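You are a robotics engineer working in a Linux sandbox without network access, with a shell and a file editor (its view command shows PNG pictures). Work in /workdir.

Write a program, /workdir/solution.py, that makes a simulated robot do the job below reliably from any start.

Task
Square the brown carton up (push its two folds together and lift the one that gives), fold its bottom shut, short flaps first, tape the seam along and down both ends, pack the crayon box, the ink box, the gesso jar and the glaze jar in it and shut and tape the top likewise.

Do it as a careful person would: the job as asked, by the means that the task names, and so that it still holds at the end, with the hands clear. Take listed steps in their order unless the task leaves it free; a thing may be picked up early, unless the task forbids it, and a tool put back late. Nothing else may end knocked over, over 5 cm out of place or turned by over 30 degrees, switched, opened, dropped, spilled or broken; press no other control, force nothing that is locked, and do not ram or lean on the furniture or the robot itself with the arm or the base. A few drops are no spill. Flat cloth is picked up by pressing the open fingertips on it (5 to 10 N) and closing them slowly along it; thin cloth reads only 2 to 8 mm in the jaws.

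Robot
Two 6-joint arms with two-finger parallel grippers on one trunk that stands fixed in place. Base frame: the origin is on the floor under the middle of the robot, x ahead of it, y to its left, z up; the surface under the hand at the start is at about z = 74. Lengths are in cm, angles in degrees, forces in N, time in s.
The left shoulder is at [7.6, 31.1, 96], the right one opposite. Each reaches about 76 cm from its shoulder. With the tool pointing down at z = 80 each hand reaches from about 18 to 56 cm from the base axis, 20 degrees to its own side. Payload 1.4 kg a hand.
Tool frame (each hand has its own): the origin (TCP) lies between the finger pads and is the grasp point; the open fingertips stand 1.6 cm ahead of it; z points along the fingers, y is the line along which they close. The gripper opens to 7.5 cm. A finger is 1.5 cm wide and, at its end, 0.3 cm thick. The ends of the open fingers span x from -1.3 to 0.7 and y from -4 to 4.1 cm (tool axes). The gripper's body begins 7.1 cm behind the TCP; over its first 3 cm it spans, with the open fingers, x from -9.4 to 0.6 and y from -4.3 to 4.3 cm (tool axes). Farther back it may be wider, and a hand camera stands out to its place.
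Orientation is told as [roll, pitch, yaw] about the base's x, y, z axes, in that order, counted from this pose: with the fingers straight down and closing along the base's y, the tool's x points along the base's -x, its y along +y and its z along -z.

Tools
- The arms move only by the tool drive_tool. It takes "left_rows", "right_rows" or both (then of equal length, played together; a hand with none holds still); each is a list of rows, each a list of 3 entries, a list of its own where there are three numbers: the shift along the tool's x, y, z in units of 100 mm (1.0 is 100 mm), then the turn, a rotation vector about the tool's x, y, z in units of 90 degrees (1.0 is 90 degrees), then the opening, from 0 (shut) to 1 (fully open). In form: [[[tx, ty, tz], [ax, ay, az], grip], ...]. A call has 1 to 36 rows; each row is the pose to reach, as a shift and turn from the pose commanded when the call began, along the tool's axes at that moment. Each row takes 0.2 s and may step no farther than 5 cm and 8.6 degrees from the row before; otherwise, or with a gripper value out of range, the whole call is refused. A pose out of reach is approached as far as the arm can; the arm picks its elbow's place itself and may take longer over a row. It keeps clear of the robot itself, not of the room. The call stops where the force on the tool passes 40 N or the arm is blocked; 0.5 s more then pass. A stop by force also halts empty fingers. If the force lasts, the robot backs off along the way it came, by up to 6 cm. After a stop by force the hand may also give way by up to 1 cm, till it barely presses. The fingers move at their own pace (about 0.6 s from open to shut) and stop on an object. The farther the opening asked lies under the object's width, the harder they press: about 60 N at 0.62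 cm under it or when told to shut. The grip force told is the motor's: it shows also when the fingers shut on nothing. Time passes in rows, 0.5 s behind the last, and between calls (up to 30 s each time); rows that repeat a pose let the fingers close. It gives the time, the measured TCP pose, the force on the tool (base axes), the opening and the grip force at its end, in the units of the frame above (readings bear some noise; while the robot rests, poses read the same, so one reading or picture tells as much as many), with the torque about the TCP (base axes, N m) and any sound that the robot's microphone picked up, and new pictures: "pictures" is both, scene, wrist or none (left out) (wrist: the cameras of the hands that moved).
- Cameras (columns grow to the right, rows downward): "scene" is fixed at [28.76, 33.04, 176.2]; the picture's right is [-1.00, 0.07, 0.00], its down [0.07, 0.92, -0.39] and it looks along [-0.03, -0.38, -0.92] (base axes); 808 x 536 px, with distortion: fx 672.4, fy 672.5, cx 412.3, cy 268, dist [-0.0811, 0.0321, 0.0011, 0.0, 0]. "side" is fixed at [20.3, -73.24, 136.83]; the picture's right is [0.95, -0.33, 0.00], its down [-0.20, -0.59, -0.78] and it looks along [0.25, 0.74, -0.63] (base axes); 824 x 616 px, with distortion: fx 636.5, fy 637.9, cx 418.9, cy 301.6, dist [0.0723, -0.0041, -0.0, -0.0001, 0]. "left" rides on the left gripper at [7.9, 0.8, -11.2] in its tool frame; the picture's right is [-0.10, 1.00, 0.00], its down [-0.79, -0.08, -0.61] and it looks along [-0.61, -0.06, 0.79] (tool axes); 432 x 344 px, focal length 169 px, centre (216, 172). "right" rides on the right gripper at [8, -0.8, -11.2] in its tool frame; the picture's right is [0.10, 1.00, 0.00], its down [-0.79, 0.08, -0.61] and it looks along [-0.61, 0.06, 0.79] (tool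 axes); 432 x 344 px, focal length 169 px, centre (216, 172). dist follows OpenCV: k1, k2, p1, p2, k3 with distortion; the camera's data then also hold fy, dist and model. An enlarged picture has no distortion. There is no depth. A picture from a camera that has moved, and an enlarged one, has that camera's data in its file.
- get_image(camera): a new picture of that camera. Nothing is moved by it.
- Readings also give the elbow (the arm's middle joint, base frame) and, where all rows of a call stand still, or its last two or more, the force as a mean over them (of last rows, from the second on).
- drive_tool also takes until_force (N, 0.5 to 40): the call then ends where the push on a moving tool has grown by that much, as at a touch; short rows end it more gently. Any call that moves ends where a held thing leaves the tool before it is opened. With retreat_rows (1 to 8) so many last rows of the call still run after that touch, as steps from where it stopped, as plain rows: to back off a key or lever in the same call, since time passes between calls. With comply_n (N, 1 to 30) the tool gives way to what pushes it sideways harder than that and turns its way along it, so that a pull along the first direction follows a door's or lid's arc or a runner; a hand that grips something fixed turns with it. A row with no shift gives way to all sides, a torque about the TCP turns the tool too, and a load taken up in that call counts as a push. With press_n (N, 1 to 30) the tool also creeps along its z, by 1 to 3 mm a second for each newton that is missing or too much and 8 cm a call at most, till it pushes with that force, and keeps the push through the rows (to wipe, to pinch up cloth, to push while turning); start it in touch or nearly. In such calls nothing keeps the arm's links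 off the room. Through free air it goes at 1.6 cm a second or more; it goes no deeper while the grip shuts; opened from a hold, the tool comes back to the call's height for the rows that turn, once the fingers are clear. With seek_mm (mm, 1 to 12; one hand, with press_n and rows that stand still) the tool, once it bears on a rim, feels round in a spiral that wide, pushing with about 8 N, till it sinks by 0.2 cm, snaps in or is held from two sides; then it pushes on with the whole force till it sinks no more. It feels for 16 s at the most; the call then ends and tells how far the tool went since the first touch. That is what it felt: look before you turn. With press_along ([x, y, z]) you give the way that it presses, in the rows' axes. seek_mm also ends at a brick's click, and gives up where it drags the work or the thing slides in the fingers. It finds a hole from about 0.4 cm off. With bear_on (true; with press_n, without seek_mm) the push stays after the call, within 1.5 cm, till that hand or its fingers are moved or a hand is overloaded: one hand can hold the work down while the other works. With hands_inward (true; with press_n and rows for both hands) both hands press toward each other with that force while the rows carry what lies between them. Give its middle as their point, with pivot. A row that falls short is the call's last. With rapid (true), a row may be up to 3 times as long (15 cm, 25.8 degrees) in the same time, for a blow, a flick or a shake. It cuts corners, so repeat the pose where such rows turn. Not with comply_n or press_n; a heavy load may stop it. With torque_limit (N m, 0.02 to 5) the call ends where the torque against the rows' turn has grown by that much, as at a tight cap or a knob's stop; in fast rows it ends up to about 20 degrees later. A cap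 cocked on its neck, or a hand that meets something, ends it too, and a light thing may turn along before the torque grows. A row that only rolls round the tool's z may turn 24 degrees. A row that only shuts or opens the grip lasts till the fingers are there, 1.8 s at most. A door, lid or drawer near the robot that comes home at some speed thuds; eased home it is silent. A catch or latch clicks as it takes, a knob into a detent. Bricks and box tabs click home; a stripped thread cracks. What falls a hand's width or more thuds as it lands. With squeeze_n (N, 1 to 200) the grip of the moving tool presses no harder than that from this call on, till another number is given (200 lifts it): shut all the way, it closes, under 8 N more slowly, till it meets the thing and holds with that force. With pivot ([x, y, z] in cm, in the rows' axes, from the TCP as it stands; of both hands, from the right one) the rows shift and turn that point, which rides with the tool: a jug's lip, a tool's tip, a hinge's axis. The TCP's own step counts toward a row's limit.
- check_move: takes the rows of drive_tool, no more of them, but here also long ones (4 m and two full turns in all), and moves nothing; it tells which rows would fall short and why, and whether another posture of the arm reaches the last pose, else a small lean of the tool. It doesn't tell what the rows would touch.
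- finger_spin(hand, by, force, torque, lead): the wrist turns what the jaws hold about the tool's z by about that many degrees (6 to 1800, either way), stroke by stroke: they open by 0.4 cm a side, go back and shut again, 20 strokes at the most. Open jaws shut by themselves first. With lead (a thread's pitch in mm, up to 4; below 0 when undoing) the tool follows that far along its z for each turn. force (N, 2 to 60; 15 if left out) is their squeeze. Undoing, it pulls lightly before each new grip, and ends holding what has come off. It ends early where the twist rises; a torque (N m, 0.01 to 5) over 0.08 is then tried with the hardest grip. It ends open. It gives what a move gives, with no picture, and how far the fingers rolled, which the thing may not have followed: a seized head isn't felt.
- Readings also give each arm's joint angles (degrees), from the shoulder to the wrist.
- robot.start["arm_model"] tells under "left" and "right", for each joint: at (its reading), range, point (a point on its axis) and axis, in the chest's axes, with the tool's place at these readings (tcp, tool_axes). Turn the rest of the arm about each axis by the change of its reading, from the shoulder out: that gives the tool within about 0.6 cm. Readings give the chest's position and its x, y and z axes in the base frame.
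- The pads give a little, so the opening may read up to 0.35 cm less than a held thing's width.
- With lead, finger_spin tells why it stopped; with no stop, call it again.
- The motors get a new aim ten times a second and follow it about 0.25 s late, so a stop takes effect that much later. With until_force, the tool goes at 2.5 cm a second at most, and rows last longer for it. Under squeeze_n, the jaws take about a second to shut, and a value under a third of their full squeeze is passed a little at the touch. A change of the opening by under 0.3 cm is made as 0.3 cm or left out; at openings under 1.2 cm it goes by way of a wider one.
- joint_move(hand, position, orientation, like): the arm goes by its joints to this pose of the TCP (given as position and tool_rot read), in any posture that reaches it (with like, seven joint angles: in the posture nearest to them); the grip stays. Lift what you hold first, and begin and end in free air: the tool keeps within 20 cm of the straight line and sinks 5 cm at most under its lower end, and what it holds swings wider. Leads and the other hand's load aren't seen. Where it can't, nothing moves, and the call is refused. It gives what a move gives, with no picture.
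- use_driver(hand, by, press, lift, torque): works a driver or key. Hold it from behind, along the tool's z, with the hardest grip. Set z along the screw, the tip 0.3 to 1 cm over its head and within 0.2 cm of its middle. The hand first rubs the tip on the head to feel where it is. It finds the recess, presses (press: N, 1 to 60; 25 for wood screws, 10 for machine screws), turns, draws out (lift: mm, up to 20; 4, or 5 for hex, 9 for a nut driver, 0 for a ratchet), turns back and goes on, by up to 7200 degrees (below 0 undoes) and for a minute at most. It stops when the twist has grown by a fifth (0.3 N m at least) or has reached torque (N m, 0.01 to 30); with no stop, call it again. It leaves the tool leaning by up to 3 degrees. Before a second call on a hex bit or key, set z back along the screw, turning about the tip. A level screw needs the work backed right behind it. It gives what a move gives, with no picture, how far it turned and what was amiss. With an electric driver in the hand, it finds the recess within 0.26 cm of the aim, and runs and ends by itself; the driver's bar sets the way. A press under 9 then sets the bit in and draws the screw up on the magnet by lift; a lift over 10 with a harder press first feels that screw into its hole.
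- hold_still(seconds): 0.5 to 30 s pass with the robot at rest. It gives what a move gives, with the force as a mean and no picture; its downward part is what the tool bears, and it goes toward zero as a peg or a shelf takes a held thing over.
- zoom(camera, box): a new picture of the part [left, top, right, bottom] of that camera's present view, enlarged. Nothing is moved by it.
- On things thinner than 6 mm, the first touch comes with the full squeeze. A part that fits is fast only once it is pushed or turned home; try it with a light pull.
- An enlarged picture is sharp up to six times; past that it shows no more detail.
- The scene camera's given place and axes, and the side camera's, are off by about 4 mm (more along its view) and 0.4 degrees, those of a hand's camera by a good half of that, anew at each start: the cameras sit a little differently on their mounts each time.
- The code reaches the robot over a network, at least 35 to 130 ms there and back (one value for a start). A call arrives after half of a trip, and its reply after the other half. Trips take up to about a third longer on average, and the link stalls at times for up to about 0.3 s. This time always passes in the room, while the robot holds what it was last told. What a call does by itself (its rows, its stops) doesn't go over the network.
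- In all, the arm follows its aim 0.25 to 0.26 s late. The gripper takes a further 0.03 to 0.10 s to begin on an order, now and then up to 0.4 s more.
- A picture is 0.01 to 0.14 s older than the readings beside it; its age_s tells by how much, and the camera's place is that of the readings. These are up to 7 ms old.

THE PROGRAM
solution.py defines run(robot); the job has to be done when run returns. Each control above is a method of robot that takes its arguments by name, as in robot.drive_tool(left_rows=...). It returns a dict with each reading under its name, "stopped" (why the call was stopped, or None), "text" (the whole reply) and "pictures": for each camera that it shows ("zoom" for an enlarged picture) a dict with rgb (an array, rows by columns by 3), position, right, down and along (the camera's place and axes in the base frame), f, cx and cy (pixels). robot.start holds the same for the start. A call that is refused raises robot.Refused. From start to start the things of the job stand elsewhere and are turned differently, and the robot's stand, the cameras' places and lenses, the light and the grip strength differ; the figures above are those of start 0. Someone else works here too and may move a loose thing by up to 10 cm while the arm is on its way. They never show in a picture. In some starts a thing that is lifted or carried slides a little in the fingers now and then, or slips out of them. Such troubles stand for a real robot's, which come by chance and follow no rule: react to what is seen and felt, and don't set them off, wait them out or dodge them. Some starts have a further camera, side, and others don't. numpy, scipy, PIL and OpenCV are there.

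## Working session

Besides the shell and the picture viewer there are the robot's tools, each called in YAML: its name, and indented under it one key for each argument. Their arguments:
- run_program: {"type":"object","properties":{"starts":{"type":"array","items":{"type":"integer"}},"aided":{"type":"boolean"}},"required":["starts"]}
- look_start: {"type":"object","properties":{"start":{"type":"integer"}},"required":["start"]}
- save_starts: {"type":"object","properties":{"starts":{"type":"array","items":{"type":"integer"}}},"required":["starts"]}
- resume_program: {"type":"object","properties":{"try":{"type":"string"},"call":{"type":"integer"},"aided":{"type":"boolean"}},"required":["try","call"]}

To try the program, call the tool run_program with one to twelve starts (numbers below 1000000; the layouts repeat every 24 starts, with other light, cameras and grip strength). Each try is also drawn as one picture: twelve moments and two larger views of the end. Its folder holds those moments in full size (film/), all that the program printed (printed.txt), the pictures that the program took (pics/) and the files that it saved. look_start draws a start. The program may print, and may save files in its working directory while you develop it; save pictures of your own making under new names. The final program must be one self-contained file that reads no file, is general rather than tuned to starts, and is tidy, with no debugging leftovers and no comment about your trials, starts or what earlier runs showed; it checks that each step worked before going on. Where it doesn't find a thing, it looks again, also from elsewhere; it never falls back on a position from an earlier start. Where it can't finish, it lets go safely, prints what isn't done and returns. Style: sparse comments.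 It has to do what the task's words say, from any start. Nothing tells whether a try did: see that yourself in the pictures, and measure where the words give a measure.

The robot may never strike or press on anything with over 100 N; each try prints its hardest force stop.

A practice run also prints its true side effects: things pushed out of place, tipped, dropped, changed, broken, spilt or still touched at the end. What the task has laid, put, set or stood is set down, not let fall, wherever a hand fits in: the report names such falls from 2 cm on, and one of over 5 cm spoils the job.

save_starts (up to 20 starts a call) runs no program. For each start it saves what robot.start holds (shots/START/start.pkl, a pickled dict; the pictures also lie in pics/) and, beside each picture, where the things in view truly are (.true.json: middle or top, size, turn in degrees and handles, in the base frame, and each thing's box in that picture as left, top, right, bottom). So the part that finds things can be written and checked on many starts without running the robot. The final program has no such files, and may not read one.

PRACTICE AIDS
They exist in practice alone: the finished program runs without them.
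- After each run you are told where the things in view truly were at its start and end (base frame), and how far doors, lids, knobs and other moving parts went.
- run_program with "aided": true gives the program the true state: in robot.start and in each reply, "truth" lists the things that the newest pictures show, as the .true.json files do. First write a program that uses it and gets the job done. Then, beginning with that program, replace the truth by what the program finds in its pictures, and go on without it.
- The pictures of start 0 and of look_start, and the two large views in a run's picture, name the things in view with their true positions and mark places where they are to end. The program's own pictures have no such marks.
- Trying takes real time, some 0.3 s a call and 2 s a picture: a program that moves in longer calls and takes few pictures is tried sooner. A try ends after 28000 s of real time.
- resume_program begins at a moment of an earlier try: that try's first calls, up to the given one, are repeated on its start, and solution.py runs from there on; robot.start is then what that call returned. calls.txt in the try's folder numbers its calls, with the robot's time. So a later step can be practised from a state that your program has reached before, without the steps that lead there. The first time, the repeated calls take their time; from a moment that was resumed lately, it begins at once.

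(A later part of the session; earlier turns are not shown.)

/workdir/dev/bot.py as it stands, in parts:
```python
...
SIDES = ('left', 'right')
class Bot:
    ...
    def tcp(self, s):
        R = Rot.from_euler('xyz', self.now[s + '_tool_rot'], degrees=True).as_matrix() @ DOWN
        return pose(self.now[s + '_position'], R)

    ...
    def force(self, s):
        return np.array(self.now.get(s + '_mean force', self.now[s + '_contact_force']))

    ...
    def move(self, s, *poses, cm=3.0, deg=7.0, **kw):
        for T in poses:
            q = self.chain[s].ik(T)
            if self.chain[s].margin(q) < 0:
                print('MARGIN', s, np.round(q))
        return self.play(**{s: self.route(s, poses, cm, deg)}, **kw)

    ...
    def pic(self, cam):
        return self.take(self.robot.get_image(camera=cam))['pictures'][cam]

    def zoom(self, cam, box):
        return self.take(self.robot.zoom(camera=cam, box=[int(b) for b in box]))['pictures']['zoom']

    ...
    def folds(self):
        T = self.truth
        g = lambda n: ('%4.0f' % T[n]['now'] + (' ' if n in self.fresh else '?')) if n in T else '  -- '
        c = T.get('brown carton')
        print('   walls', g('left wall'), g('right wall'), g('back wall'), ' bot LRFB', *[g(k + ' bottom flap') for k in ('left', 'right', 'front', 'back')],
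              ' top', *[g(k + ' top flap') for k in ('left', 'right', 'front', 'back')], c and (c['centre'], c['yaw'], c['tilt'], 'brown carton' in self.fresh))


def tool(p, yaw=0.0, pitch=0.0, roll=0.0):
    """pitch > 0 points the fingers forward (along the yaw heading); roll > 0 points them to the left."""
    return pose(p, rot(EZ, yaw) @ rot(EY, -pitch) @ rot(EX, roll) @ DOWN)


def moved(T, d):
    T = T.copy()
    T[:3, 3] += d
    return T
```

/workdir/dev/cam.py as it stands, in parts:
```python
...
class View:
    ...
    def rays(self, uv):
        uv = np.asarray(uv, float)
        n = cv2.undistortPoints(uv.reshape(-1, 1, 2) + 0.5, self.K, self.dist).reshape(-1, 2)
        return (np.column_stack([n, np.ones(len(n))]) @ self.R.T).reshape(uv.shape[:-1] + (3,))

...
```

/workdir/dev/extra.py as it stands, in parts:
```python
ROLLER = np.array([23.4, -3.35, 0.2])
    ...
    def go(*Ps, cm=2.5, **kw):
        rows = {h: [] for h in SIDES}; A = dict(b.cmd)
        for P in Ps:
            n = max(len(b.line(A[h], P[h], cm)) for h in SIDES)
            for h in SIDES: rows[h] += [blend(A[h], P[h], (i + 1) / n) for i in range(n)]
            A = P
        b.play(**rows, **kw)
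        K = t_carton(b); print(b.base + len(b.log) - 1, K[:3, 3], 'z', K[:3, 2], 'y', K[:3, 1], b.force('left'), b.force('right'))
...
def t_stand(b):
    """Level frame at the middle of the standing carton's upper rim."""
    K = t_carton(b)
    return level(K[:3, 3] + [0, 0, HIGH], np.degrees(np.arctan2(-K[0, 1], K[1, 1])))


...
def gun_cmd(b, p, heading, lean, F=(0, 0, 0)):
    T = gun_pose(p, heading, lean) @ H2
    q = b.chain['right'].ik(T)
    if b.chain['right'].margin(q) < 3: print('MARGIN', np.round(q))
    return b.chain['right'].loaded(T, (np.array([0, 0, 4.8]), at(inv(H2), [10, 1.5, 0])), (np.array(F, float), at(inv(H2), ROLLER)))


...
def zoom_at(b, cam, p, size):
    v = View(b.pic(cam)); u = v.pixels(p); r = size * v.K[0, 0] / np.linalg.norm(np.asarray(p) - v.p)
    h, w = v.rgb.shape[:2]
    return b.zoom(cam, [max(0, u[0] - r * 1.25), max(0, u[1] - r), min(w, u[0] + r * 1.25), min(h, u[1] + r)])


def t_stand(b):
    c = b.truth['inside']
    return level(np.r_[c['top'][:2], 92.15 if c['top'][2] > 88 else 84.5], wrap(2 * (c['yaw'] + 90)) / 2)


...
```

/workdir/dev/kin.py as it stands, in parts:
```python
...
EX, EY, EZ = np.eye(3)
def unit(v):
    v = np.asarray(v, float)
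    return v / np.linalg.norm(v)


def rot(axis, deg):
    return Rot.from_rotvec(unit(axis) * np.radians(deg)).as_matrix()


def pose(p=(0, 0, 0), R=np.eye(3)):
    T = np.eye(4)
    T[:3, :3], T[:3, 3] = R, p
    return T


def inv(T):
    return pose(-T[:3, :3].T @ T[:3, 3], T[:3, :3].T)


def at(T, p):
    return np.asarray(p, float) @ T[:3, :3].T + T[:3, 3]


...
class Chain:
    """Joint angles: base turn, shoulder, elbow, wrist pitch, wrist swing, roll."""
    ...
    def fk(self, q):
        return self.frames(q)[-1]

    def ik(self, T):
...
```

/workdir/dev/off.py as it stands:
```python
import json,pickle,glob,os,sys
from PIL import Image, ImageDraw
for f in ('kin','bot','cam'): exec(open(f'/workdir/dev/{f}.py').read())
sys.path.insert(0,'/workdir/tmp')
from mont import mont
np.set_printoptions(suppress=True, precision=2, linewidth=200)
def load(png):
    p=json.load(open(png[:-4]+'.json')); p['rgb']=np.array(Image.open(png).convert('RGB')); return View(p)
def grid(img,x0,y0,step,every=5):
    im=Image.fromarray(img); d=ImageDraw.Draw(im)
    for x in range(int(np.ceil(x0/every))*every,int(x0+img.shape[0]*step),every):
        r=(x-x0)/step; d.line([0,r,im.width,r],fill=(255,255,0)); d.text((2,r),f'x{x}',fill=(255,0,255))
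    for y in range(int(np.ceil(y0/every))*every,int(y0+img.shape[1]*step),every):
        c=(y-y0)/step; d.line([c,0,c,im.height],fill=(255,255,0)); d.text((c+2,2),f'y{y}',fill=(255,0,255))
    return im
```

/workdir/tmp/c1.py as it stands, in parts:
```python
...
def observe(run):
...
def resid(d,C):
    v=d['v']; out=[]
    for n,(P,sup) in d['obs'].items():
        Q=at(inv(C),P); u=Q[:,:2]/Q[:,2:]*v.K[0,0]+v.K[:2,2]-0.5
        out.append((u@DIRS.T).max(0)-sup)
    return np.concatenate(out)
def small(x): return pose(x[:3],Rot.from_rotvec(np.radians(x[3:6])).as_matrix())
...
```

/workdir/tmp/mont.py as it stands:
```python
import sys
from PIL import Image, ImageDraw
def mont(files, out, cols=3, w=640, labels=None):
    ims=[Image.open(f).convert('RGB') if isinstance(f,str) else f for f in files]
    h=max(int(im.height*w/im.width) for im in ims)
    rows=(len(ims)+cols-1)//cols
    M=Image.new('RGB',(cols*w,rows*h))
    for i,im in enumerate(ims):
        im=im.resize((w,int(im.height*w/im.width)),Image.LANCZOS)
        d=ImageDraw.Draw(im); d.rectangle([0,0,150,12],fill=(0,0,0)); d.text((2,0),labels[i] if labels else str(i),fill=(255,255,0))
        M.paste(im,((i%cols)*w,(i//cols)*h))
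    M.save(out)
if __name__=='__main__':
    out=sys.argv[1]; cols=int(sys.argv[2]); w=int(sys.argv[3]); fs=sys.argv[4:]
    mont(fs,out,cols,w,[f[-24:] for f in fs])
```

View /workdir/tmp/m.png

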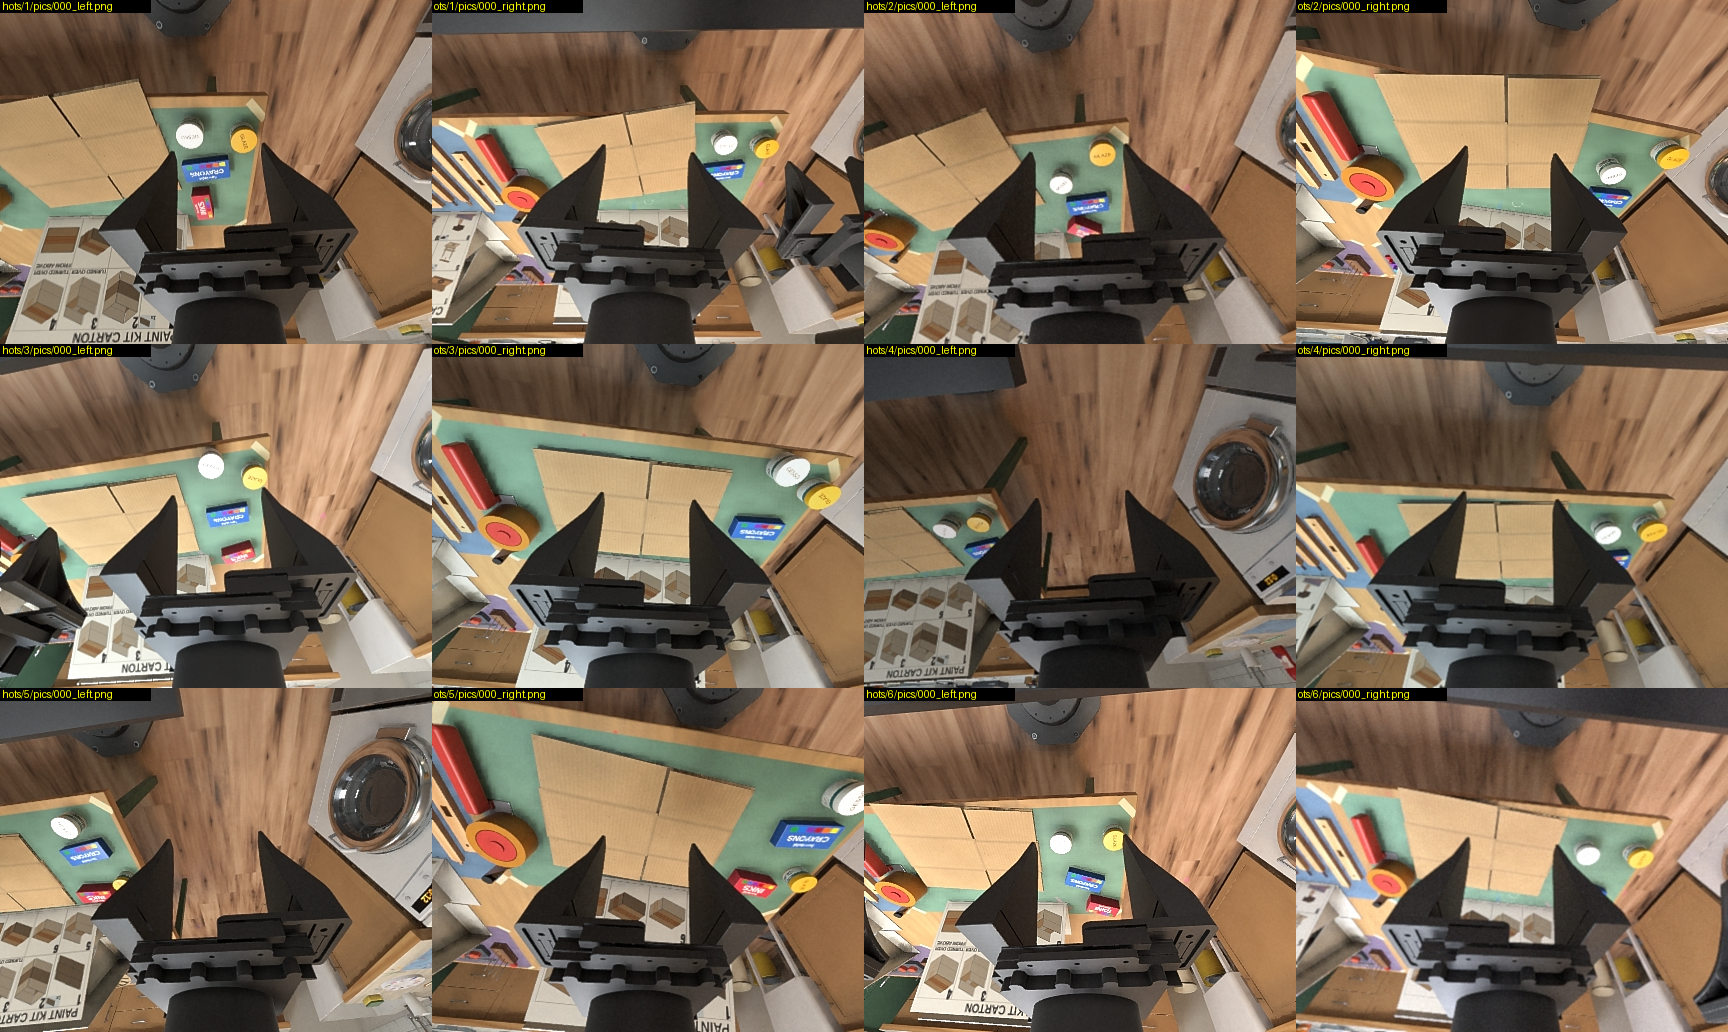

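```bash
cd /workdir; cat > tmp/c3.py <<'E'
import sys,time; A=sys.argv[1:]; sys.argv=sys.argv[:1]
exec(open('/workdir/tmp/c1.py').read().split("if __name__")[0])
sift=cv2.SIFT_create(contrastThreshold=0.02)
def feats(v):
    g=cv2.cvtColor(v.rgb,cv2.COLOR_RGB2GRAY); k,d=sift.detectAndCompute(g,None)
    d=np.sqrt(d/d.sum(1,keepdims=True)); u=np.array([p.pt for p in k])-0.25
    n=v.rays(u)@v.R
    return n/np.linalg.norm(n,axis=1,keepdims=True),d
def epi(Ca,Cb,na,nb):
    a,b=na@Ca[:3,:3].T,nb@Cb[:3,:3].T; t=unit(Cb[:3,3]-Ca[:3,3])
    ea,eb=np.cross(t,a),np.cross(t,b)
    return np.degrees((ea*b).sum(1)/np.sqrt((ea**2).sum(1)+(eb**2).sum(1)+1e-4))
for run in A:
    D,_=observe(run); print(run)
    ch={s:Chain(s) for s in SIDES}
    for d in D: d['X']=inv(d['T'])@pose(d['v'].p,d['v'].R); d['qq']=ch[d['s']].ik(d['T']); d['C']=pose(d['v'].p,d['v'].R)
    v=load(run+'/pics/001_scene.png'); D.append(dict(s='scene',v=v,C=pose(v.p,v.R),obs={}))
    t0=time.time()
    for d in D: d['n'],d['d']=feats(d['v'])
    print([len(d['n']) for d in D]); pairs=[]
    for i,a in enumerate(D):
        for j,b in enumerate(D[:i]):
            if np.linalg.norm(a['C'][:3,3]-b['C'][:3,3])<4: continue
            S=a['d']@b['d'].T; k=S.argmax(1); top=np.sort(S,1)[:,-2:]; dist=np.sqrt(np.maximum(2-2*top,0))
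            ok=(dist[:,1]<0.78*dist[:,0])&(S.argmax(0)[k]==np.arange(len(k)))
            na,nb=a['n'][ok],b['n'][k[ok]]; ok=abs(epi(a['C'],b['C'],na,nb))<8
            if ok.sum()>=8: pairs.append((i,j,na[ok],nb[ok]))
    print(len(pairs),sum(len(p[2]) for p in pairs),'scene',[len(p[2]) for p in pairs if p[0]==len(D)-1],'cross',sum(len(p[2]) for p in pairs if D[p[0]]['s']=='right' and D[p[1]]['s']=='left'),time.time()-t0)
    def cams(x):
        out=[]
        for d in D:
            if d['s']=='scene': out.append(d['C']@small(x[24:30])); continue
            y=x[:12] if d['s']=='left' else x[12:24]
            out.append(ch[d['s']].fk(d['qq']+y[:6])@d['X']@small(y[6:]))
        return out
    sig=np.r_[np.tile([1.5,1.5,1.5,3,3,4,.15,.15,.15,.15,.15,.15],2),.3,.3,.5,.25,.25,.25]
    def res(x,sc):
        C=cams(x); e=np.concatenate([epi(C[i],C[j],na,nb) for i,j,na,nb in pairs])/sc
        return np.r_[np.sign(e)*np.sqrt(np.log1p(e*e))*0.5,x/sig]
    x=np.zeros(30)
    for sc in (2,0.6,0.2):
        x=least_squares(res,x,args=(sc,),max_nfev=15).x
        C=cams(x); e=np.concatenate([epi(C[i],C[j],na,nb) for i,j,na,nb in pairs])
        print(sc,np.percentile(abs(e),[25,50,75]),time.time()-t0)
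    print(x[:12],x[12:24],x[24:],sep='\n')
    for s in SIDES: print(s,'truth resid',np.percentile(abs(np.concatenate([resid(d,c) for d,c in zip(D,C) if d['s']==s and d['obs']])),[50,80]))
E
python3 tmp/c3.py runs/036_start11 runs/036_start4
```

```text
runs/036_start11
[334, 387, 415, 431, 494, 523, 497, 465, 503, 436, 553, 629, 515, 574, 588, 349, 516, 470, 535, 530, 579, 506, 536, 540, 547, 614, 476, 527, 513, 617, 614, 526, 1804]
452 14048 scene [24, 15, 22, 13, 15, 8, 23, 9, 24, 17, 24, 15, 24, 12, 20, 17, 12, 13, 11, 22, 11, 10, 28, 8, 16, 23, 30, 21, 13, 15, 11] cross 3794 2.5858585834503174
2 [0.07 0.16 0.39] 12.031097173690796
0.6 [0.05 0.13 0.34] 18.673133850097656
0.2 [0.05 0.12 0.35] 27.387261867523193
[ 2.81  0.24  0.43 -3.17  2.13  0.91 -0.02  0.17  0.23 -0.21  0.09  0.07]
[-1.26  0.6   1.12  0.26  1.72 -6.79  0.38 -0.14 -0.36 -0.33  0.16  0.01]
[-0.71  0.2  -0.01 -0.01 -0.56  0.5 ]
left truth resid [ 8.83 13.78]
right truth resid [10.83 16.23]
runs/036_start4
[492, 540, 510, 697, 601, 668, 612, 596, 643, 618, 823, 645, 627, 761, 498, 608, 852, 731, 632, 715, 557, 636, 624, 705, 706, 603, 557, 644, 591, 685, 933, 643, 1704]
515 18664 scene [38, 36, 29, 39, 37, 29, 33, 26, 27, 36, 60, 36, 40, 49, 72, 28, 20, 12, 16, 20, 17, 50, 31, 19, 19, 20, 8, 11, 15, 17] cross 5466 2.6294562816619873
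2 [0.06 0.15 0.41] 13.97308611869812
0.6 [0.05 0.11 0.35] 21.608612537384033
0.2 [0.04 0.1  0.34] 30.449862241744995
[ 1.41  0.8  -0.79 -2.83 -1.33  0.64 -0.2  -0.03 -0.07 -0.25  0.18  0.19]
[-3.13  1.35 -0.15  3.63 -1.43  3.3   0.01 -0.17  0.2  -0.22  0.01  0.01]
[ 0.24  0.44  0.24 -0.47  0.75  1.18]
left truth resid [10.93 15.77]
right truth resid [ 7.55 11.4 ]
```

```bash
cd /workdir; cat runs/035_start15/printed.txt; cat tmp/t3.py; python3 tmp/t3.py runs/035_start15 | tail -20; cat tmp/t4.py
```

```text
[ 43.1  -12.    92.15] 24.0
   walls   90    90?   90   bot LRFB   86    87    39    42   top   -0     0?    0     4  ([35.7, -15.4, 87.1], -66.0, 90, True)
#112 t=266.7 held | l [40.4 -6.2 93.5] d[ 3.06 -3.47  4.62] 14.4 F[-1.1  0.6 18.2] w7.44
   walls   90    90    90   bot LRFB   90    90    90    90   top   -0     0?    0?    4  ([35.7, -15.4, 87.1], -66.0, 90, True)
115 near [ -0.21 -15.1   -4.95] lean 0 F [ 2.24 -0.12 -3.7 ]  [35.7, -15.4, 87.1] -66.0 90
116 touch [ -0.02 -12.79  -4.79] lean 3 F [ 1.26 -2.09 -2.9 ]  [35.7, -15.4, 87.1] -66.0 90
117 over [ 0.2  -9.71  1.86] lean 0 F [-0.55  0.24  3.5 ] rip [35.9, -15.3, 87.1] -66.0 90
118 mid [ 0.29 -3.34  1.94] lean 1 F [ 0.4  -2.04  2.8 ]  [35.9, -15.3, 87.1] -66.0 90
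123 top [-0.57  9.02  1.9 ] lean 56 F [-2.32 -2.25 -1.3 ]  [35.8, -15.3, 87.2] -66.0 90
125 (11, 1.4) [-0.66  9.86  2.6 ] lean 58 F [-0.97 -1.43 -3.2 ]  [35.9, -15.3, 87.1] -66.0 90
126 (12.2, 0.8) [-0.79 10.65  2.53] lean 59 F [ 0.26 -1.87 -2.1 ]  [35.9, -15.3, 87.1] -66.0 90
127 (12.3, -0.5) [-1.01 10.3   1.89] lean 60 F [-0.64  1.27  1.6 ]  [35.8, -15.3, 87.1] -66.0 90
128 (12.1, -2) [-1.06  9.54  1.7 ] lean 62 F [0.24 3.73 5.  ]  [36.0, -15.8, 87.1] -65.0 90
129 (11.9, -3.5) [-1.56  8.41  1.52] lean 65 F [0.17 4.3  7.3 ]  [36.3, -17.0, 87.1] -64.0 90
130 (11.7, -5) [-1.92  7.2   1.27] lean 68 F [0.1  5.87 9.4 ]  [36.7, -18.2, 87.1] -63.0 90
132 (12.2, -6, 50) [-2.09  6.6   1.  ] lean 65 F [ 0.84  6.3  10.7 ]  [37.1, -19.0, 87.1] -62.0 90
133 (12.7, -7, 45) [-2.24  5.65  0.7 ] lean 63 F [ 1.46  6.47 12.6 ]  [37.6, -20.3, 87.1] -61.0 90
134 (13.2, -7.5, 38) [-1.85  4.92  0.47] lean 57 F [-1.01  8.55 17.3 ]  [38.4, -21.3, 87.1] -60.0 90
135 (13.5, -8, 30) [-0.32  4.62  0.27] lean 49 F [-1.88  8.06 23.8 ]  [40.1, -21.7, 87.1] -59.0 90
136 (14, -8, 20) [ 2.17  5.4  -0.34] lean 36 F [-5.84  5.56 28.1 ]  [41.1, -21.4, 87.0] -58.0 91
exec(open('/workdir/dev/off.py').read()); exec(open('/workdir/dev/extra.py').read())
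for run in sys.argv[1:]:
  L=pickle.load(open(glob.glob(f'runs/{run}*/log.pkl')[0],'rb'))
  print(run)
  for i,e in enumerate(L):
    if 'right_position' not in e: continue
    R=Rot.from_euler('xyz',e['right_tool_rot'],degrees=True).as_matrix()@DOWN
    G=pose(e['right_position'],R)@inv(H2)
    g=[t for t in e.get('truth',[]) if 'gun' in t['name']]
    if g and i<26:
        c=at(inv(G),g[0]['centre']); h=at(inv(G),g[0]['handles'][0]); d=c-h
        print(i+L[0]['base'],'handle',h,'centre',c,'pitch %.1f yaw %.1f'%(np.degrees(np.arctan2(d[2],d[0])),np.degrees(np.arctan2(d[1],d[0]))),'gx',G[:3,0])
exec(open('/workdir/dev/off.py').read()); exec(open('/workdir/dev/extra.py').read())
c=Chain('right')
def HH(p,gx=3.5): return pose([gx,0,-0.7], axes([np.sin(np.radians(p)),0,-np.cos(np.radians(p))],EX))
def marg(C,h,top,p,l2=52):
    d=rot(EZ,h)@EX; m=[]
    for s,z,l in ((-13.5,-5,5),(-12.5,2.5,5),(0,1.5,10),(11,2,l2-10),(13,-6,l2),(15,-7,l2)):
        m.append(c.margin(c.ik(gun_pose(np.r_[C,top+z]+d*s,h,l)@HH(p))))
    return min(m)
for p in (25,10):
  for top in (92.2,84.5):
    print('p',p,'top',top)
    for h in (90,105,120,135):
        print(' h',h,' '.join('|'+' '.join('%3.0f'%max(-9,marg([x,y],h,top,p)) for y in (-8,-14,-20,-26)) for x in (34,40,46,52)))Traceback (most recent call last):
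  File "/workdir/tmp/t3.py", line 3, in <module>
    L=pickle.load(open(glob.glob(f'runs/{run}*/log.pkl')[0],'rb'))
                       ~~~~~~~~~~~~~~~~~~~~~~~~~~~~~~~~~^^^
IndexError: list index out of range
```

View /workdir/runs/035_start15/film.png

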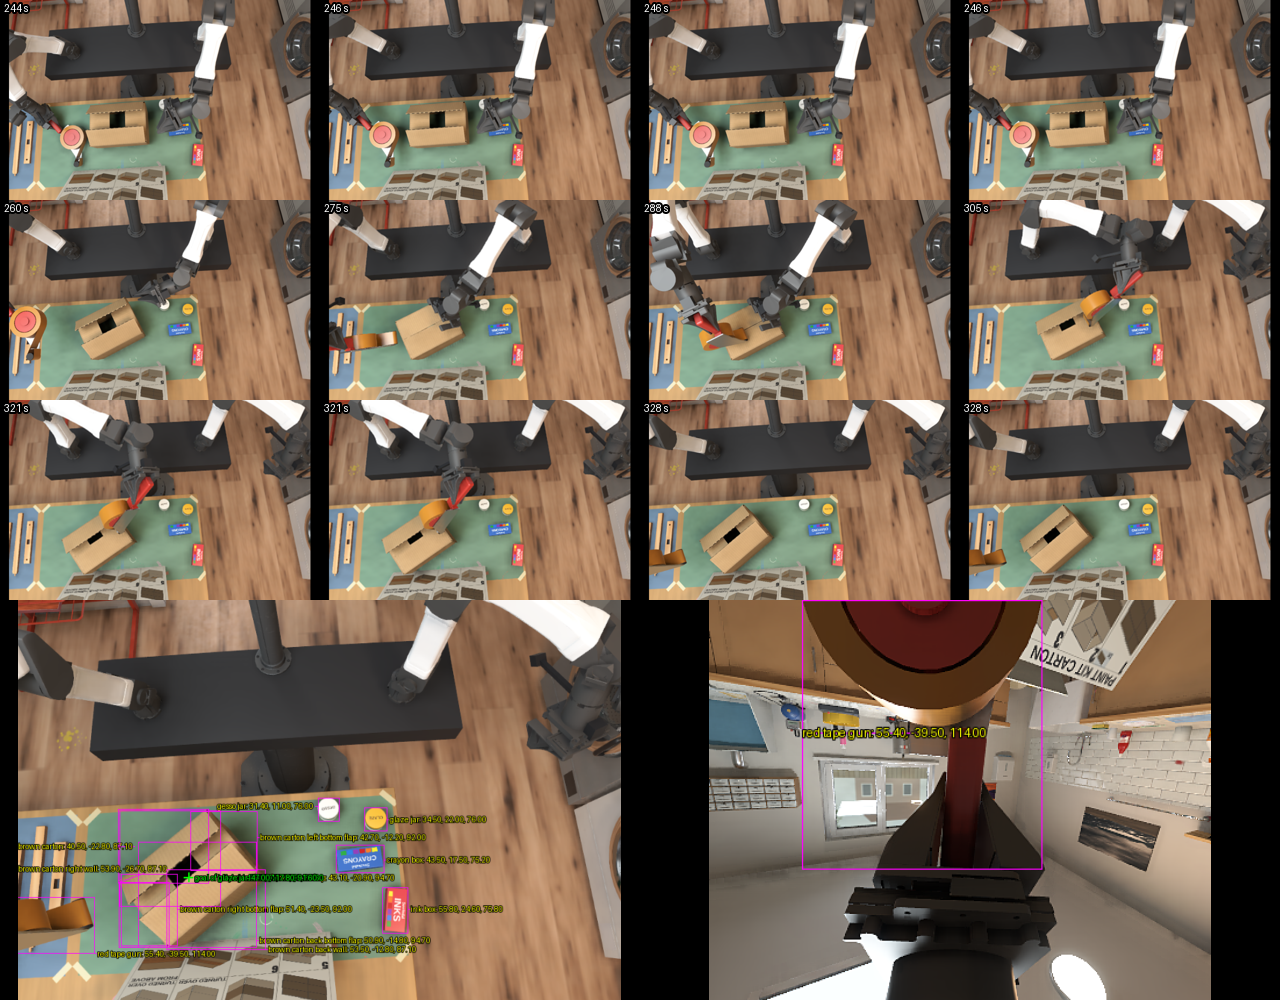

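```bash
cd /workdir; python3 tmp/t3.py 029 035; cat runs/029_start15/printed.txt | tail -20; cat runs/035_start15/calls.txt | tail -30 | cut -c1-150
```

```text
029
113 handle [0.28 0.3  0.27] centre [9.67 1.98 0.24] pitch -0.2 yaw 10.1 gx [ 0.02  0.01 -1.  ]
115 handle [ 0.3  -0.1   0.31] centre [9.72 1.59 0.2 ] pitch -0.6 yaw 10.2 gx [ 0.02  0.06 -1.  ]
116 handle [0.29 0.02 0.2 ] centre [9.68 1.67 0.25] pitch 0.3 yaw 10.0 gx [ 0.01  0.01 -1.  ]
117 handle [0.16 0.02 0.24] centre [9.47 1.64 0.18] pitch -0.3 yaw 9.8 gx [ 0.   -0.01 -1.  ]
120 handle [0.09 0.1  0.27] centre [9.43 1.69 0.16] pitch -0.7 yaw 9.7 gx [ 0.01 -0.02 -1.  ]
121 handle [0.1  0.05 0.18] centre [9.53 1.67 0.19] pitch 0.0 yaw 9.7 gx [ 0.01 -0.02 -1.  ]
122 handle [0.09 0.11 0.28] centre [9.52 1.76 0.1 ] pitch -1.1 yaw 9.9 gx [ 0.01 -0.02 -1.  ]
123 handle [0.12 0.05 0.25] centre [9.46 1.67 0.15] pitch -0.6 yaw 9.9 gx [ 0.01 -0.02 -1.  ]
127 handle [ 0.29 -0.1   0.29] centre [9.68 1.65 0.21] pitch -0.5 yaw 10.6 gx [ 0.01  0.01 -1.  ]
035
101 handle [ 0.12  0.14 -0.09] centre [ 9.47  1.71 -0.17] pitch -0.5 yaw 9.5 gx [ 0.74  0.67 -0.06]
103 handle [ 0.12  0.15 -0.09] centre [ 9.47  1.73 -0.17] pitch -0.5 yaw 9.6 gx [ 0.74  0.67 -0.06]
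104 handle [ 0.12  0.15 -0.1 ] centre [ 9.54  1.66 -0.18] pitch -0.5 yaw 9.1 gx [ 0.74  0.67 -0.06]
105 handle [ 0.12  0.16 -0.11] centre [ 9.48  1.6  -0.19] pitch -0.5 yaw 8.7 gx [ 0.74  0.67 -0.06]
106 handle [-0.02  0.03 -0.17] centre [ 9.35  1.58 -0.22] pitch -0.3 yaw 9.4 gx [ 0.74  0.67 -0.07]
107 handle [-0.03  0.05 -0.16] centre [ 9.34  1.6  -0.21] pitch -0.3 yaw 9.4 gx [ 0.74  0.67 -0.07]
108 handle [-0.03  0.05 -0.16] centre [ 9.34  1.6  -0.21] pitch -0.3 yaw 9.4 gx [ 0.74  0.67 -0.07]
109 handle [-0.03  0.05 -0.16] centre [ 9.34  1.6  -0.21] pitch -0.3 yaw 9.4 gx [ 0.74  0.67 -0.07]
110 handle [-0.02  0.05 -0.17] centre [ 9.34  1.61 -0.23] pitch -0.4 yaw 9.4 gx [ 0.74  0.67 -0.07]
111 handle [-0.02  0.05 -0.17] centre [ 9.34  1.61 -0.23] pitch -0.4 yaw 9.4 gx [ 0.74  0.67 -0.07]
112 handle [-0.02  0.06 -0.17] centre [ 9.34  1.62 -0.23] pitch -0.4 yaw 9.4 gx [ 0.74  0.67 -0.07]
113 handle [0.54 0.19 0.08] centre [ 9.93  1.77 -0.59] pitch -4.1 yaw 9.6 gx [-0.22  0.33 -0.92]
114 handle [0.6  0.06 0.19] centre [10.01  1.55 -0.51] pitch -4.3 yaw 9.0 gx [ 0.01 -0.   -1.  ]
115 handle [ 0.62 -0.06  0.14] centre [10.03  1.48 -0.42] pitch -3.4 yaw 9.3 gx [ 0.01 -0.   -1.  ]
116 handle [0.69 0.11 0.24] centre [ 9.97  1.72 -0.38] pitch -3.8 yaw 9.8 gx [ 0.02 -0.04 -1.  ]
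117 handle [ 0.42 -0.12  0.21] centre [ 9.75  1.45 -0.52] pitch -4.5 yaw 9.5 gx [ 0.02  0.   -1.  ]
118 handle [0.52 0.04 0.21] centre [ 9.85  1.65 -0.49] pitch -4.3 yaw 9.8 gx [ 0.02 -0.   -1.  ]
120 handle [0.53 0.09 0.25] centre [ 9.86  1.65 -0.5 ] pitch -4.6 yaw 9.5 gx [ 0.02  0.   -1.  ]
121 handle [0.53 0.1  0.24] centre [ 9.86  1.66 -0.5 ] pitch -4.6 yaw 9.5 gx [ 0.02  0.   -1.  ]
122 handle [ 0.62 -0.31  0.16] centre [ 9.92  1.54 -0.58] pitch -4.6 yaw 11.3 gx [ 0.31 -0.7  -0.65]
123 handle [ 0.68 -0.32  0.15] centre [10.04  1.44 -0.6 ] pitch -4.6 yaw 10.6 gx [ 0.33 -0.76 -0.56]
125 handle [ 0.64 -0.42  0.08] centre [ 9.97  1.34 -0.7 ] pitch -4.8 yaw 10.7 gx [ 0.33 -0.78 -0.54]
126 handle [ 0.66 -0.47  0.12] centre [ 9.91  1.32 -0.69] pitch -5.0 yaw 10.9 gx [ 0.33 -0.79 -0.52]
time: 285.1
left_position: [41.76, -2.25, 93.75]
left_tool_rot: [0.4, -54.5, -89.5]
left_contact_force: [-0.1, -0.5, 12.8]
left_torque: [-0.13, -0.09, 0.01]
left_grip_width: 7.52
left_grasp_force: 0.1
left_joint angles: [30.9, 24.3, 0.0, 95.9, 23.4, 46.3, -43.4]
left_elbow: [17.01, 23.41, 120.09]
right_position: [42.82, -13.67, 116.2]
right_tool_rot: [0.8, -65.6, 0.1]
right_contact_force: [-0.9, -0.9, -5.1]
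right_torque: [0.09, 0.01, 0.01]
right_grip_width: 2.16
right_grasp_force: 59.1
right_joint angles: [34.4, -8.2, 0.0, 92.3, 34.5, 120.1, 15.6]
right_elbow: [4.5, -31.0, 122.09]
right joints allow a turn about the tool's z of: [100.0, -130.0]
chest position: [-0.02, 0.01, 96.0]
chest axes: [[1.0, 0.0, 0.0001], [0.0, 1.0, 0.0], [-0.0001, 0.0, 1.0]]
111 263.2 s drive_tool
112 266.7 s drive_tool
113 274.6 s drive_tool
114 276.8 s drive_tool
115 278.5 s drive_tool
116 280.8 s drive_tool
117 285.6 s drive_tool
118 287.9 s drive_tool
119 288.0 s zoom
120 290.6 s drive_tool
121 295.3 s drive_tool
122 303.1 s drive_tool
123 304.6 s drive_tool
124 304.7 s get_image
125 305.9 s drive_tool
126 307.2 s drive_tool
127 308.6 s drive_tool
128 309.9 s drive_tool
129 311.3 s drive_tool
130 312.6 s drive_tool
131 312.7 s zoom
132 313.8 s drive_tool
133 315.1 s drive_tool
134 316.7 s drive_tool
135 318.5 s drive_tool
136 320.7 s drive_tool
137 328.2 s drive_tool
138 328.3 s zoom
139 328.3 s get_image
140 328.4 s zoom
```

```bash
cd /workdir; cat > dev/e10.py <<'E'
def main(b):
    global H2
    H2=inv(pose([0.55,0.0,0.22],rot(EY,4.0)))@H2
    b.pic('scene')
    W=t_stand(b); yaw=np.degrees(np.arctan2(W[1,0],W[0,0])); print(W[:3,3],yaw); b.folds()
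    def G(y,z,lean=0,F=(0,0,0),x=-0.2): return gun_cmd(b,at(W,[x,y,z]),90+yaw,lean,W[:3,:3]@F)
    def rep(tag):
        G=inv(W)@b.tcp('right')@inv(H2); r=at(G,ROLLER); c=b.truth['brown carton']
        print(b.base+len(b.log)-1,tag,r,'lean %.0f'%np.degrees(np.arctan2(-G[1,0],-G[2,0])),'F',b.force('right')@W[:3,:3],b.now.get('heard',''),c['centre'],c['yaw'],c['tilt'])
        return 'snap' in str(b.now.get('heard',''))
    b.move('right',G(-15,-5),cm=1.5); rep('near')
    b.move('right',G(-11,-5),cm=0.5); rep('touch')
    b.move('right',G(-11,2.3),G(-9.5,2.3),G(-9.5,1.5,0,[0,0,-5]),cm=0.6); rep('over')
    b.move('right',G(-3,1.5,0,[0,0.5,-5]),cm=0.8,pictures='scene'); rep('mid'); b.zoom('left',[120,60,330,230])
    T=b.tcp('left'); b.move('left',moved(T,[0,0,1]),moved(T,[-2,6,5]),cm=1.5)
    b.go('left',tool([25,55,100],20,20))
    b.move('right',G(4,1.5,30,[0,0.5,-5]),G(9.5,1.5,52,[0,0.5,-4]),cm=0.8,deg=3); rep('top')
    zoom_at(b,'side',at(W,[0,3,0]),14)
    for y,z in ((11,1.6),(12,1.5),(13,1.2),(13.5,0.5),(13.3,-0.5),(12.8,-1.2),(12.2,-2),(11.7,-3),(11.3,-4),(11.0,-5)):
        b.move('right',G(y,z,52),cm=0.4); s=rep((y,z))
        if s: break
    zoom_at(b,'side',at(W,[0,3,0]),14)
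E
python3 dev/mk.py dev/e10.py runs/035_start15 113
```

```text
(no output)
```

resume_program:
  try: "035_start15"
  call: 113
  aided: true

```text
start 15: the program ran to its end; ended at 314 s after 24 calls; force stops 0; side effects: kit gun is still touched; picture: runs/037_start15/film.png
truly, at the start (base frame, cm): brown carton middle [44.0, -3.5, 74.2], turned -90.0 degrees; crayon box middle [43.5, 17.5, 75.2], turned -87.0 degrees; brown carton inside top [39.5, -3.5, 82.3], turned -90.0 degrees; ink box middle [55.8, 24.6, 75.8], turned -10.0 degrees; gesso jar middle [31.4, 11.0, 76.0], turned -83.0 degrees; glaze jar middle [34.5, 22.0, 76.0], turned -90.0 degrees; brown carton left bottom flap middle [35.3, -0.5, 74.8], turned to 0.0 degrees (shut 90.0, open 0.0); brown carton front bottom flap middle [34.9, -3.5, 74.2], turned to 0.0 degrees (shut 90.0, open 0.0); brown carton back bottom flap middle [34.9, -19.5, 75.1], turned to 0.0 degrees (shut 90.0, open 0.0); brown carton left wall middle [44.0, -0.5, 74.8], turned to 2.0 degrees (shut 90.0, open 0.0); brown carton back wall middle [44.0, -19.5, 75.1], turned to 178.0 degrees (shut 90.0, open 0.0); brown carton left top flap middle [52.7, -0.5, 74.8], turned to 0.0 degrees (shut 90.0, open 0.0); brown carton front top flap middle [53.1, -3.5, 74.2], turned to 0.0 degrees (shut 90.0, open 0.0); brown carton back top flap middle [53.1, -19.5, 75.1], turned to 0.0 degrees (shut 90.0, open 0.0); leaflet middle [69.1, -11.5, 87.3], turned -90.0 degrees
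truly, at the end (base frame, cm): brown carton middle [36.0, -15.2, 87.1], turned -66.0 degrees; crayon box middle [43.5, 17.5, 75.2], turned -87.0 degrees; brown carton inside top [43.5, -11.8, 91.6], turned -66.0 degrees; ink box middle [55.8, 24.6, 75.8], turned -10.0 degrees; gesso jar middle [31.4, 11.0, 76.0], turned -83.0 degrees; glaze jar middle [34.5, 22.0, 76.0], turned -90.0 degrees; red tape gun middle [34.7, 2.8, 103.7], turned -72.0 degrees; brown carton left bottom flap middle [40.6, -5.3, 91.8], turned to 90.0 degrees (shut 90.0, open 0.0); brown carton left wall middle [38.9, -1.6, 87.1], turned to 89.8 degrees (shut 90.0, open 0.0); brown carton back bottom flap middle [48.0, -9.8, 94.6], turned to 53.3 degrees (shut 90.0, open 0.0); brown carton front bottom flap middle [39.8, -13.5, 92.2], turned to 90.3 degrees (shut 90.0, open 0.0); brown carton left top flap middle [38.9, -1.6, 78.4], turned to -0.0 degrees (shut 90.0, open 0.0); brown carton back wall middle [51.0, -8.5, 87.1], turned to 90.2 degrees (shut 90.0, open 0.0); brown carton right bottom flap middle [46.4, -18.3, 91.8], turned to 90.0 degrees (shut 90.0, open 0.0); brown carton front top flap middle [36.1, -15.2, 78.0], turned to 1.3 degrees (shut 90.0, open 0.0); brown carton back top flap middle [50.6, -8.7, 78.0], turned to 6.4 degrees (shut 90.0, open 0.0)
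truly, parts that move: brown carton left bottom flap turns from 90 (shut) to 0 (open) degrees: 0 at the start, 0 to 90 on the way, 90 at the end; brown carton front bottom flap turns from 90 (shut) to 0 (open) degrees: 0 at the start, 0 to 90.3 on the way, 90.3 at the end; brown carton back bottom flap turns from 90 (shut) to 0 (open) degrees: 0 at the start, 0 to 90.3 on the way, 53.3 at the end; brown carton left wall turns from 90 (shut) to 0 (open) degrees: 2 at the start, 2 to 89.9 on the way, 89.8 at the end; brown carton back wall turns from 90 (shut) to 0 (open) degrees: 178 at the start, 90.1 to 178 on the way, 90.2 at the end; brown carton left top flap turns from 90 (shut) to 0 (open) degrees: 0 at the start, 0 to 0 on the way, -0 at the end; brown carton front top flap turns from 90 (shut) to 0 (open) degrees: 0 at the start, 0 to 1.3 on the way, 1.3 at the end; brown carton back top flap turns from 90 (shut) to 0 (open) degrees: 0 at the start, 0 to 7.6 on the way, 6.4 at the end
[ 43.1  -12.    92.15] 24.0
   walls   90    90    90   bot LRFB   90    90    90    90   top   -0    --    --     4  ([35.7, -15.4, 87.1], -66.0, 90, True)
115 near [  0.23 -15.18  -4.82] lean 0 F [-0.74  0.55 -5.3 ]  [35.7, -15.4, 87.1] -66.0 90
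116 touch [  0.35 -12.92  -4.75] lean 3 F [ 1.59 -2.57 -2.7 ]  [35.7, -15.4, 87.1] -66.0 90
117 over [-0.79 -9.57  1.11] lean 0 F [ 0.27 -0.12  0.9 ]  [35.7, -15.4, 87.1] -66.0 90
118 mid [-0.56 -2.94  1.14] lean 0 F [-0.2  -0.46 -1.8 ]  [35.7, -15.4, 87.1] -66.0 90
123 top [-0.49  8.85  1.9 ] lean 53 F [-1.82 -2.36 -1.1 ]  [36.2, -15.1, 87.2] -66.0 90
126 (11, 1.6) [-0.5   9.33  3.27] lean 56 F [-0.69 -1.55 -2.8 ]  [36.1, -15.2, 87.1] -66.0 90
127 (12, 1.5) [-0.68  9.94  3.57] lean 56 F [-0.15 -1.57 -3.  ]  [36.0, -15.1, 87.2] -66.0 90
128 (13, 1.2) [-0.7  10.77  3.56] lean 57 F [-1.19 -1.44 -1.7 ]  [35.8, -14.7, 87.6] -66.0 90
129 (13.5, 0.5) [-0.81 10.83  3.34] lean 58 F [-0.61 -0.39  0.  ]  [35.9, -14.7, 87.5] -66.0 90
130 (13.3, -0.5) [-0.95 10.19  2.63] lean 59 F [1.17 0.9  0.  ]  [36.0, -15.0, 87.3] -66.0 90
131 (12.8, -1.2) [-1.    9.83  2.07] lean 59 F [0.17 3.1  1.7 ]  [36.1, -15.2, 87.1] -66.0 90
132 (12.2, -2) [-0.85  9.15  1.55] lean 59 F [1.31 3.68 3.1 ]  [36.1, -15.2, 87.1] -66.0 90
133 (11.7, -3) [-1.1   8.02  1.35] lean 61 F [0.94 3.09 3.6 ]  [36.1, -15.2, 87.1] -66.0 90
134 (11.3, -4) [-1.49  6.76  1.22] lean 63 F [0.09 1.93 4.3 ]  [36.1, -15.2, 87.1] -66.0 90
135 (11.0, -5) [-1.87  5.76  1.09] lean 65 F [0.69 1.55 5.7 ]  [36.0, -15.2, 87.1] -66.0 90
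```

```bash
cd /workdir; ls runs/037_start15/pics/*.png; python3 tmp/mont.py tmp/m.png 3 560 runs/037_start15/pics/*zoom.png; python3 tmp/t3.py 037
```

```text
runs/037_start15/pics/151_scene.png
runs/037_start15/pics/155_scene.png
runs/037_start15/pics/156_zoom.png
runs/037_start15/pics/162_side.png
runs/037_start15/pics/163_zoom.png
runs/037_start15/pics/174_side.png
runs/037_start15/pics/175_zoom.png
037
113 handle [0.17 0.24 0.26] centre [9.62 1.74 0.24] pitch -0.1 yaw 9.0 gx [-0.22  0.33 -0.92]
115 handle [0.29 0.03 0.29] centre [9.72 1.5  0.28] pitch -0.1 yaw 8.9 gx [-0.05 -0.03 -1.  ]
116 handle [0.3  0.18 0.26] centre [9.72 1.73 0.29] pitch 0.2 yaw 9.3 gx [-0.03 -0.07 -1.  ]
117 handle [0.22 0.01 0.31] centre [9.66 1.58 0.27] pitch -0.2 yaw 9.4 gx [-0.08 -0.04 -1.  ]
118 handle [0.24 0.07 0.22] centre [9.57 1.58 0.23] pitch 0.0 yaw 9.2 gx [-0.08 -0.03 -1.  ]
120 handle [0.25 0.08 0.21] centre [9.59 1.6  0.22] pitch 0.1 yaw 9.2 gx [-0.08 -0.03 -1.  ]
121 handle [0.28 0.09 0.19] centre [9.61 1.61 0.21] pitch 0.1 yaw 9.2 gx [-0.08 -0.03 -1.  ]
122 handle [ 0.37 -0.27  0.11] centre [9.7  1.5  0.13] pitch 0.1 yaw 10.8 gx [ 0.23 -0.71 -0.67]
123 handle [ 0.28 -0.32  0.08] centre [9.66 1.46 0.08] pitch -0.0 yaw 10.8 gx [ 0.25 -0.76 -0.6 ]
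126 handle [ 0.26 -0.47  0.05] centre [ 9.58  1.31 -0.02] pitch -0.4 yaw 10.8 gx [ 0.26 -0.78 -0.56]
127 handle [ 0.3  -0.45  0.04] centre [9.65 1.3  0.07] pitch 0.2 yaw 10.5 gx [ 0.26 -0.79 -0.55]
128 handle [ 0.24 -0.44  0.03] centre [ 9.62  1.26 -0.04] pitch -0.4 yaw 10.3 gx [ 0.26 -0.8  -0.55]
129 handle [ 0.26 -0.44  0.09] centre [9.65 1.29 0.01] pitch -0.5 yaw 10.4 gx [ 0.26 -0.81 -0.53]
130 handle [ 0.22 -0.48  0.19] centre [9.54 1.23 0.08] pitch -0.7 yaw 10.4 gx [ 0.26 -0.82 -0.51]
131 handle [ 0.16 -0.58  0.24] centre [9.43 1.22 0.13] pitch -0.7 yaw 11.0 gx [ 0.26 -0.82 -0.51]
132 handle [ 0.15 -0.58  0.26] centre [9.5  1.28 0.2 ] pitch -0.4 yaw 11.2 gx [ 0.27 -0.82 -0.51]
133 handle [ 0.16 -0.5   0.24] centre [9.47 1.38 0.18] pitch -0.4 yaw 11.4 gx [ 0.27 -0.84 -0.48]
134 handle [ 0.18 -0.42  0.28] centre [9.46 1.51 0.17] pitch -0.7 yaw 11.8 gx [ 0.27 -0.86 -0.44]
135 handle [ 0.15 -0.43  0.34] centre [9.45 1.5  0.21] pitch -0.8 yaw 11.7 gx [ 0.26 -0.87 -0.41]
```

View /workdir/tmp/m.png

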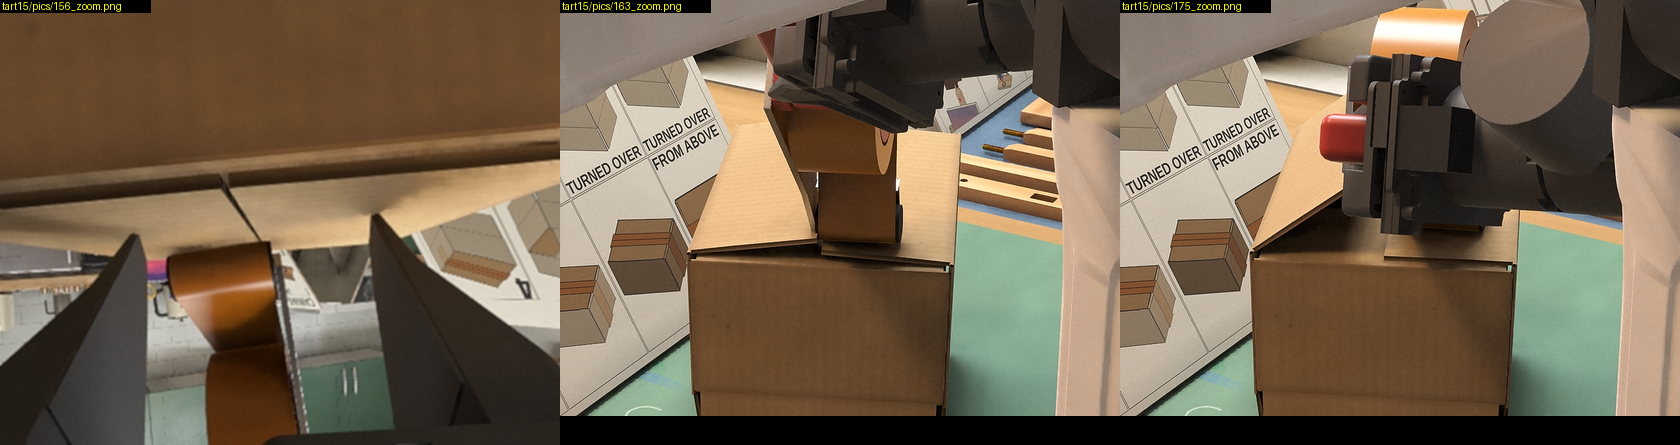

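```bash
cd /workdir; ls runs/029_start15/pics/*.png runs/035_start15/pics/*.png runs/03[0-4]_start15/pics/*.png | tr '\n' ' '; python3 tmp/mont.py tmp/m.png 3 560 runs/035_start15/pics/*zoom.png runs/029_start15/pics/*{zoom,left}.png runs/037_start15/pics/155_scene.png
```

```text
runs/029_start15/pics/149_scene.png runs/029_start15/pics/150_scene.png runs/029_start15/pics/154_scene.png runs/029_start15/pics/155_zoom.png runs/029_start15/pics/160_scene.png runs/029_start15/pics/161_zoom.png runs/029_start15/pics/162_side.png runs/029_start15/pics/164_scene.png runs/029_start15/pics/165_zoom.png runs/030_start15/pics/162_scene.png runs/030_start15/pics/170_side.png runs/030_start15/pics/171_zoom.png runs/030_start15/pics/174_side.png runs/030_start15/pics/175_zoom.png runs/030_start15/pics/179_side.png runs/030_start15/pics/180_zoom.png runs/030_start15/pics/188_side.png runs/030_start15/pics/189_zoom.png runs/030_start15/pics/191_side.png runs/030_start15/pics/192_zoom.png runs/030_start15/pics/194_side.png runs/030_start15/pics/195_zoom.png runs/031_start15/pics/163_scene.png runs/031_start15/pics/164_zoom.png runs/031_start15/pics/171_zoom.png runs/031_start15/pics/182_zoom.png runs/031_start15/pics/194_zoom.png runs/032_start15/pics/163_scene.png runs/032_start15/pics/164_side.png runs/032_start15/pics/172_zoom.png runs/032_start15/pics/176_zoom.png runs/032_start15/pics/179_zoom.png runs/032_start15/pics/182_zoom.png runs/032_start15/pics/184_zoom.png runs/032_start15/pics/186_zoom.png runs/033_start15/pics/185_scene.png runs/034_start15/pics/186_scene.png runs/034_start15/pics/188_side.png runs/034_start15/pics/189_zoom.png runs/034_start15/pics/190_scene.png runs/034_start15/pics/191_zoom.png runs/035_start15/pics/135_right.png runs/035_start15/pics/135_scene.png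 runs/035_start15/pics/136_scene.png runs/035_start15/pics/143_scene.png runs/035_start15/pics/153_scene.png runs/035_start15/pics/154_zoom.png runs/035_start15/pics/160_side.png runs/035_start15/pics/167_zoom.png runs/035_start15/pics/175_zoom.png runs/035_start15/pics/176_scene.png runs/035_start15/pics/177_zoom.png Traceback (most recent call last):
  File "/workdir/tmp/mont.py", line 15, in <module>
    mont(fs,out,cols,w,[f[-24:] for f in fs])
    ~~~~^^^^^^^^^^^^^^^^^^^^^^^^^^^^^^^^^^^^^
  File "/workdir/tmp/mont.py", line 4, in mont
    ims=[Image.open(f).convert('RGB') if isinstance(f,str) else f for f in files]
         ~~~~~~~~~~^^^
    fp = builtins.open(filename, "rb")
FileNotFoundError: [Errno 2] No such file or directory: 'runs/029_start15/pics/*left.png'
```

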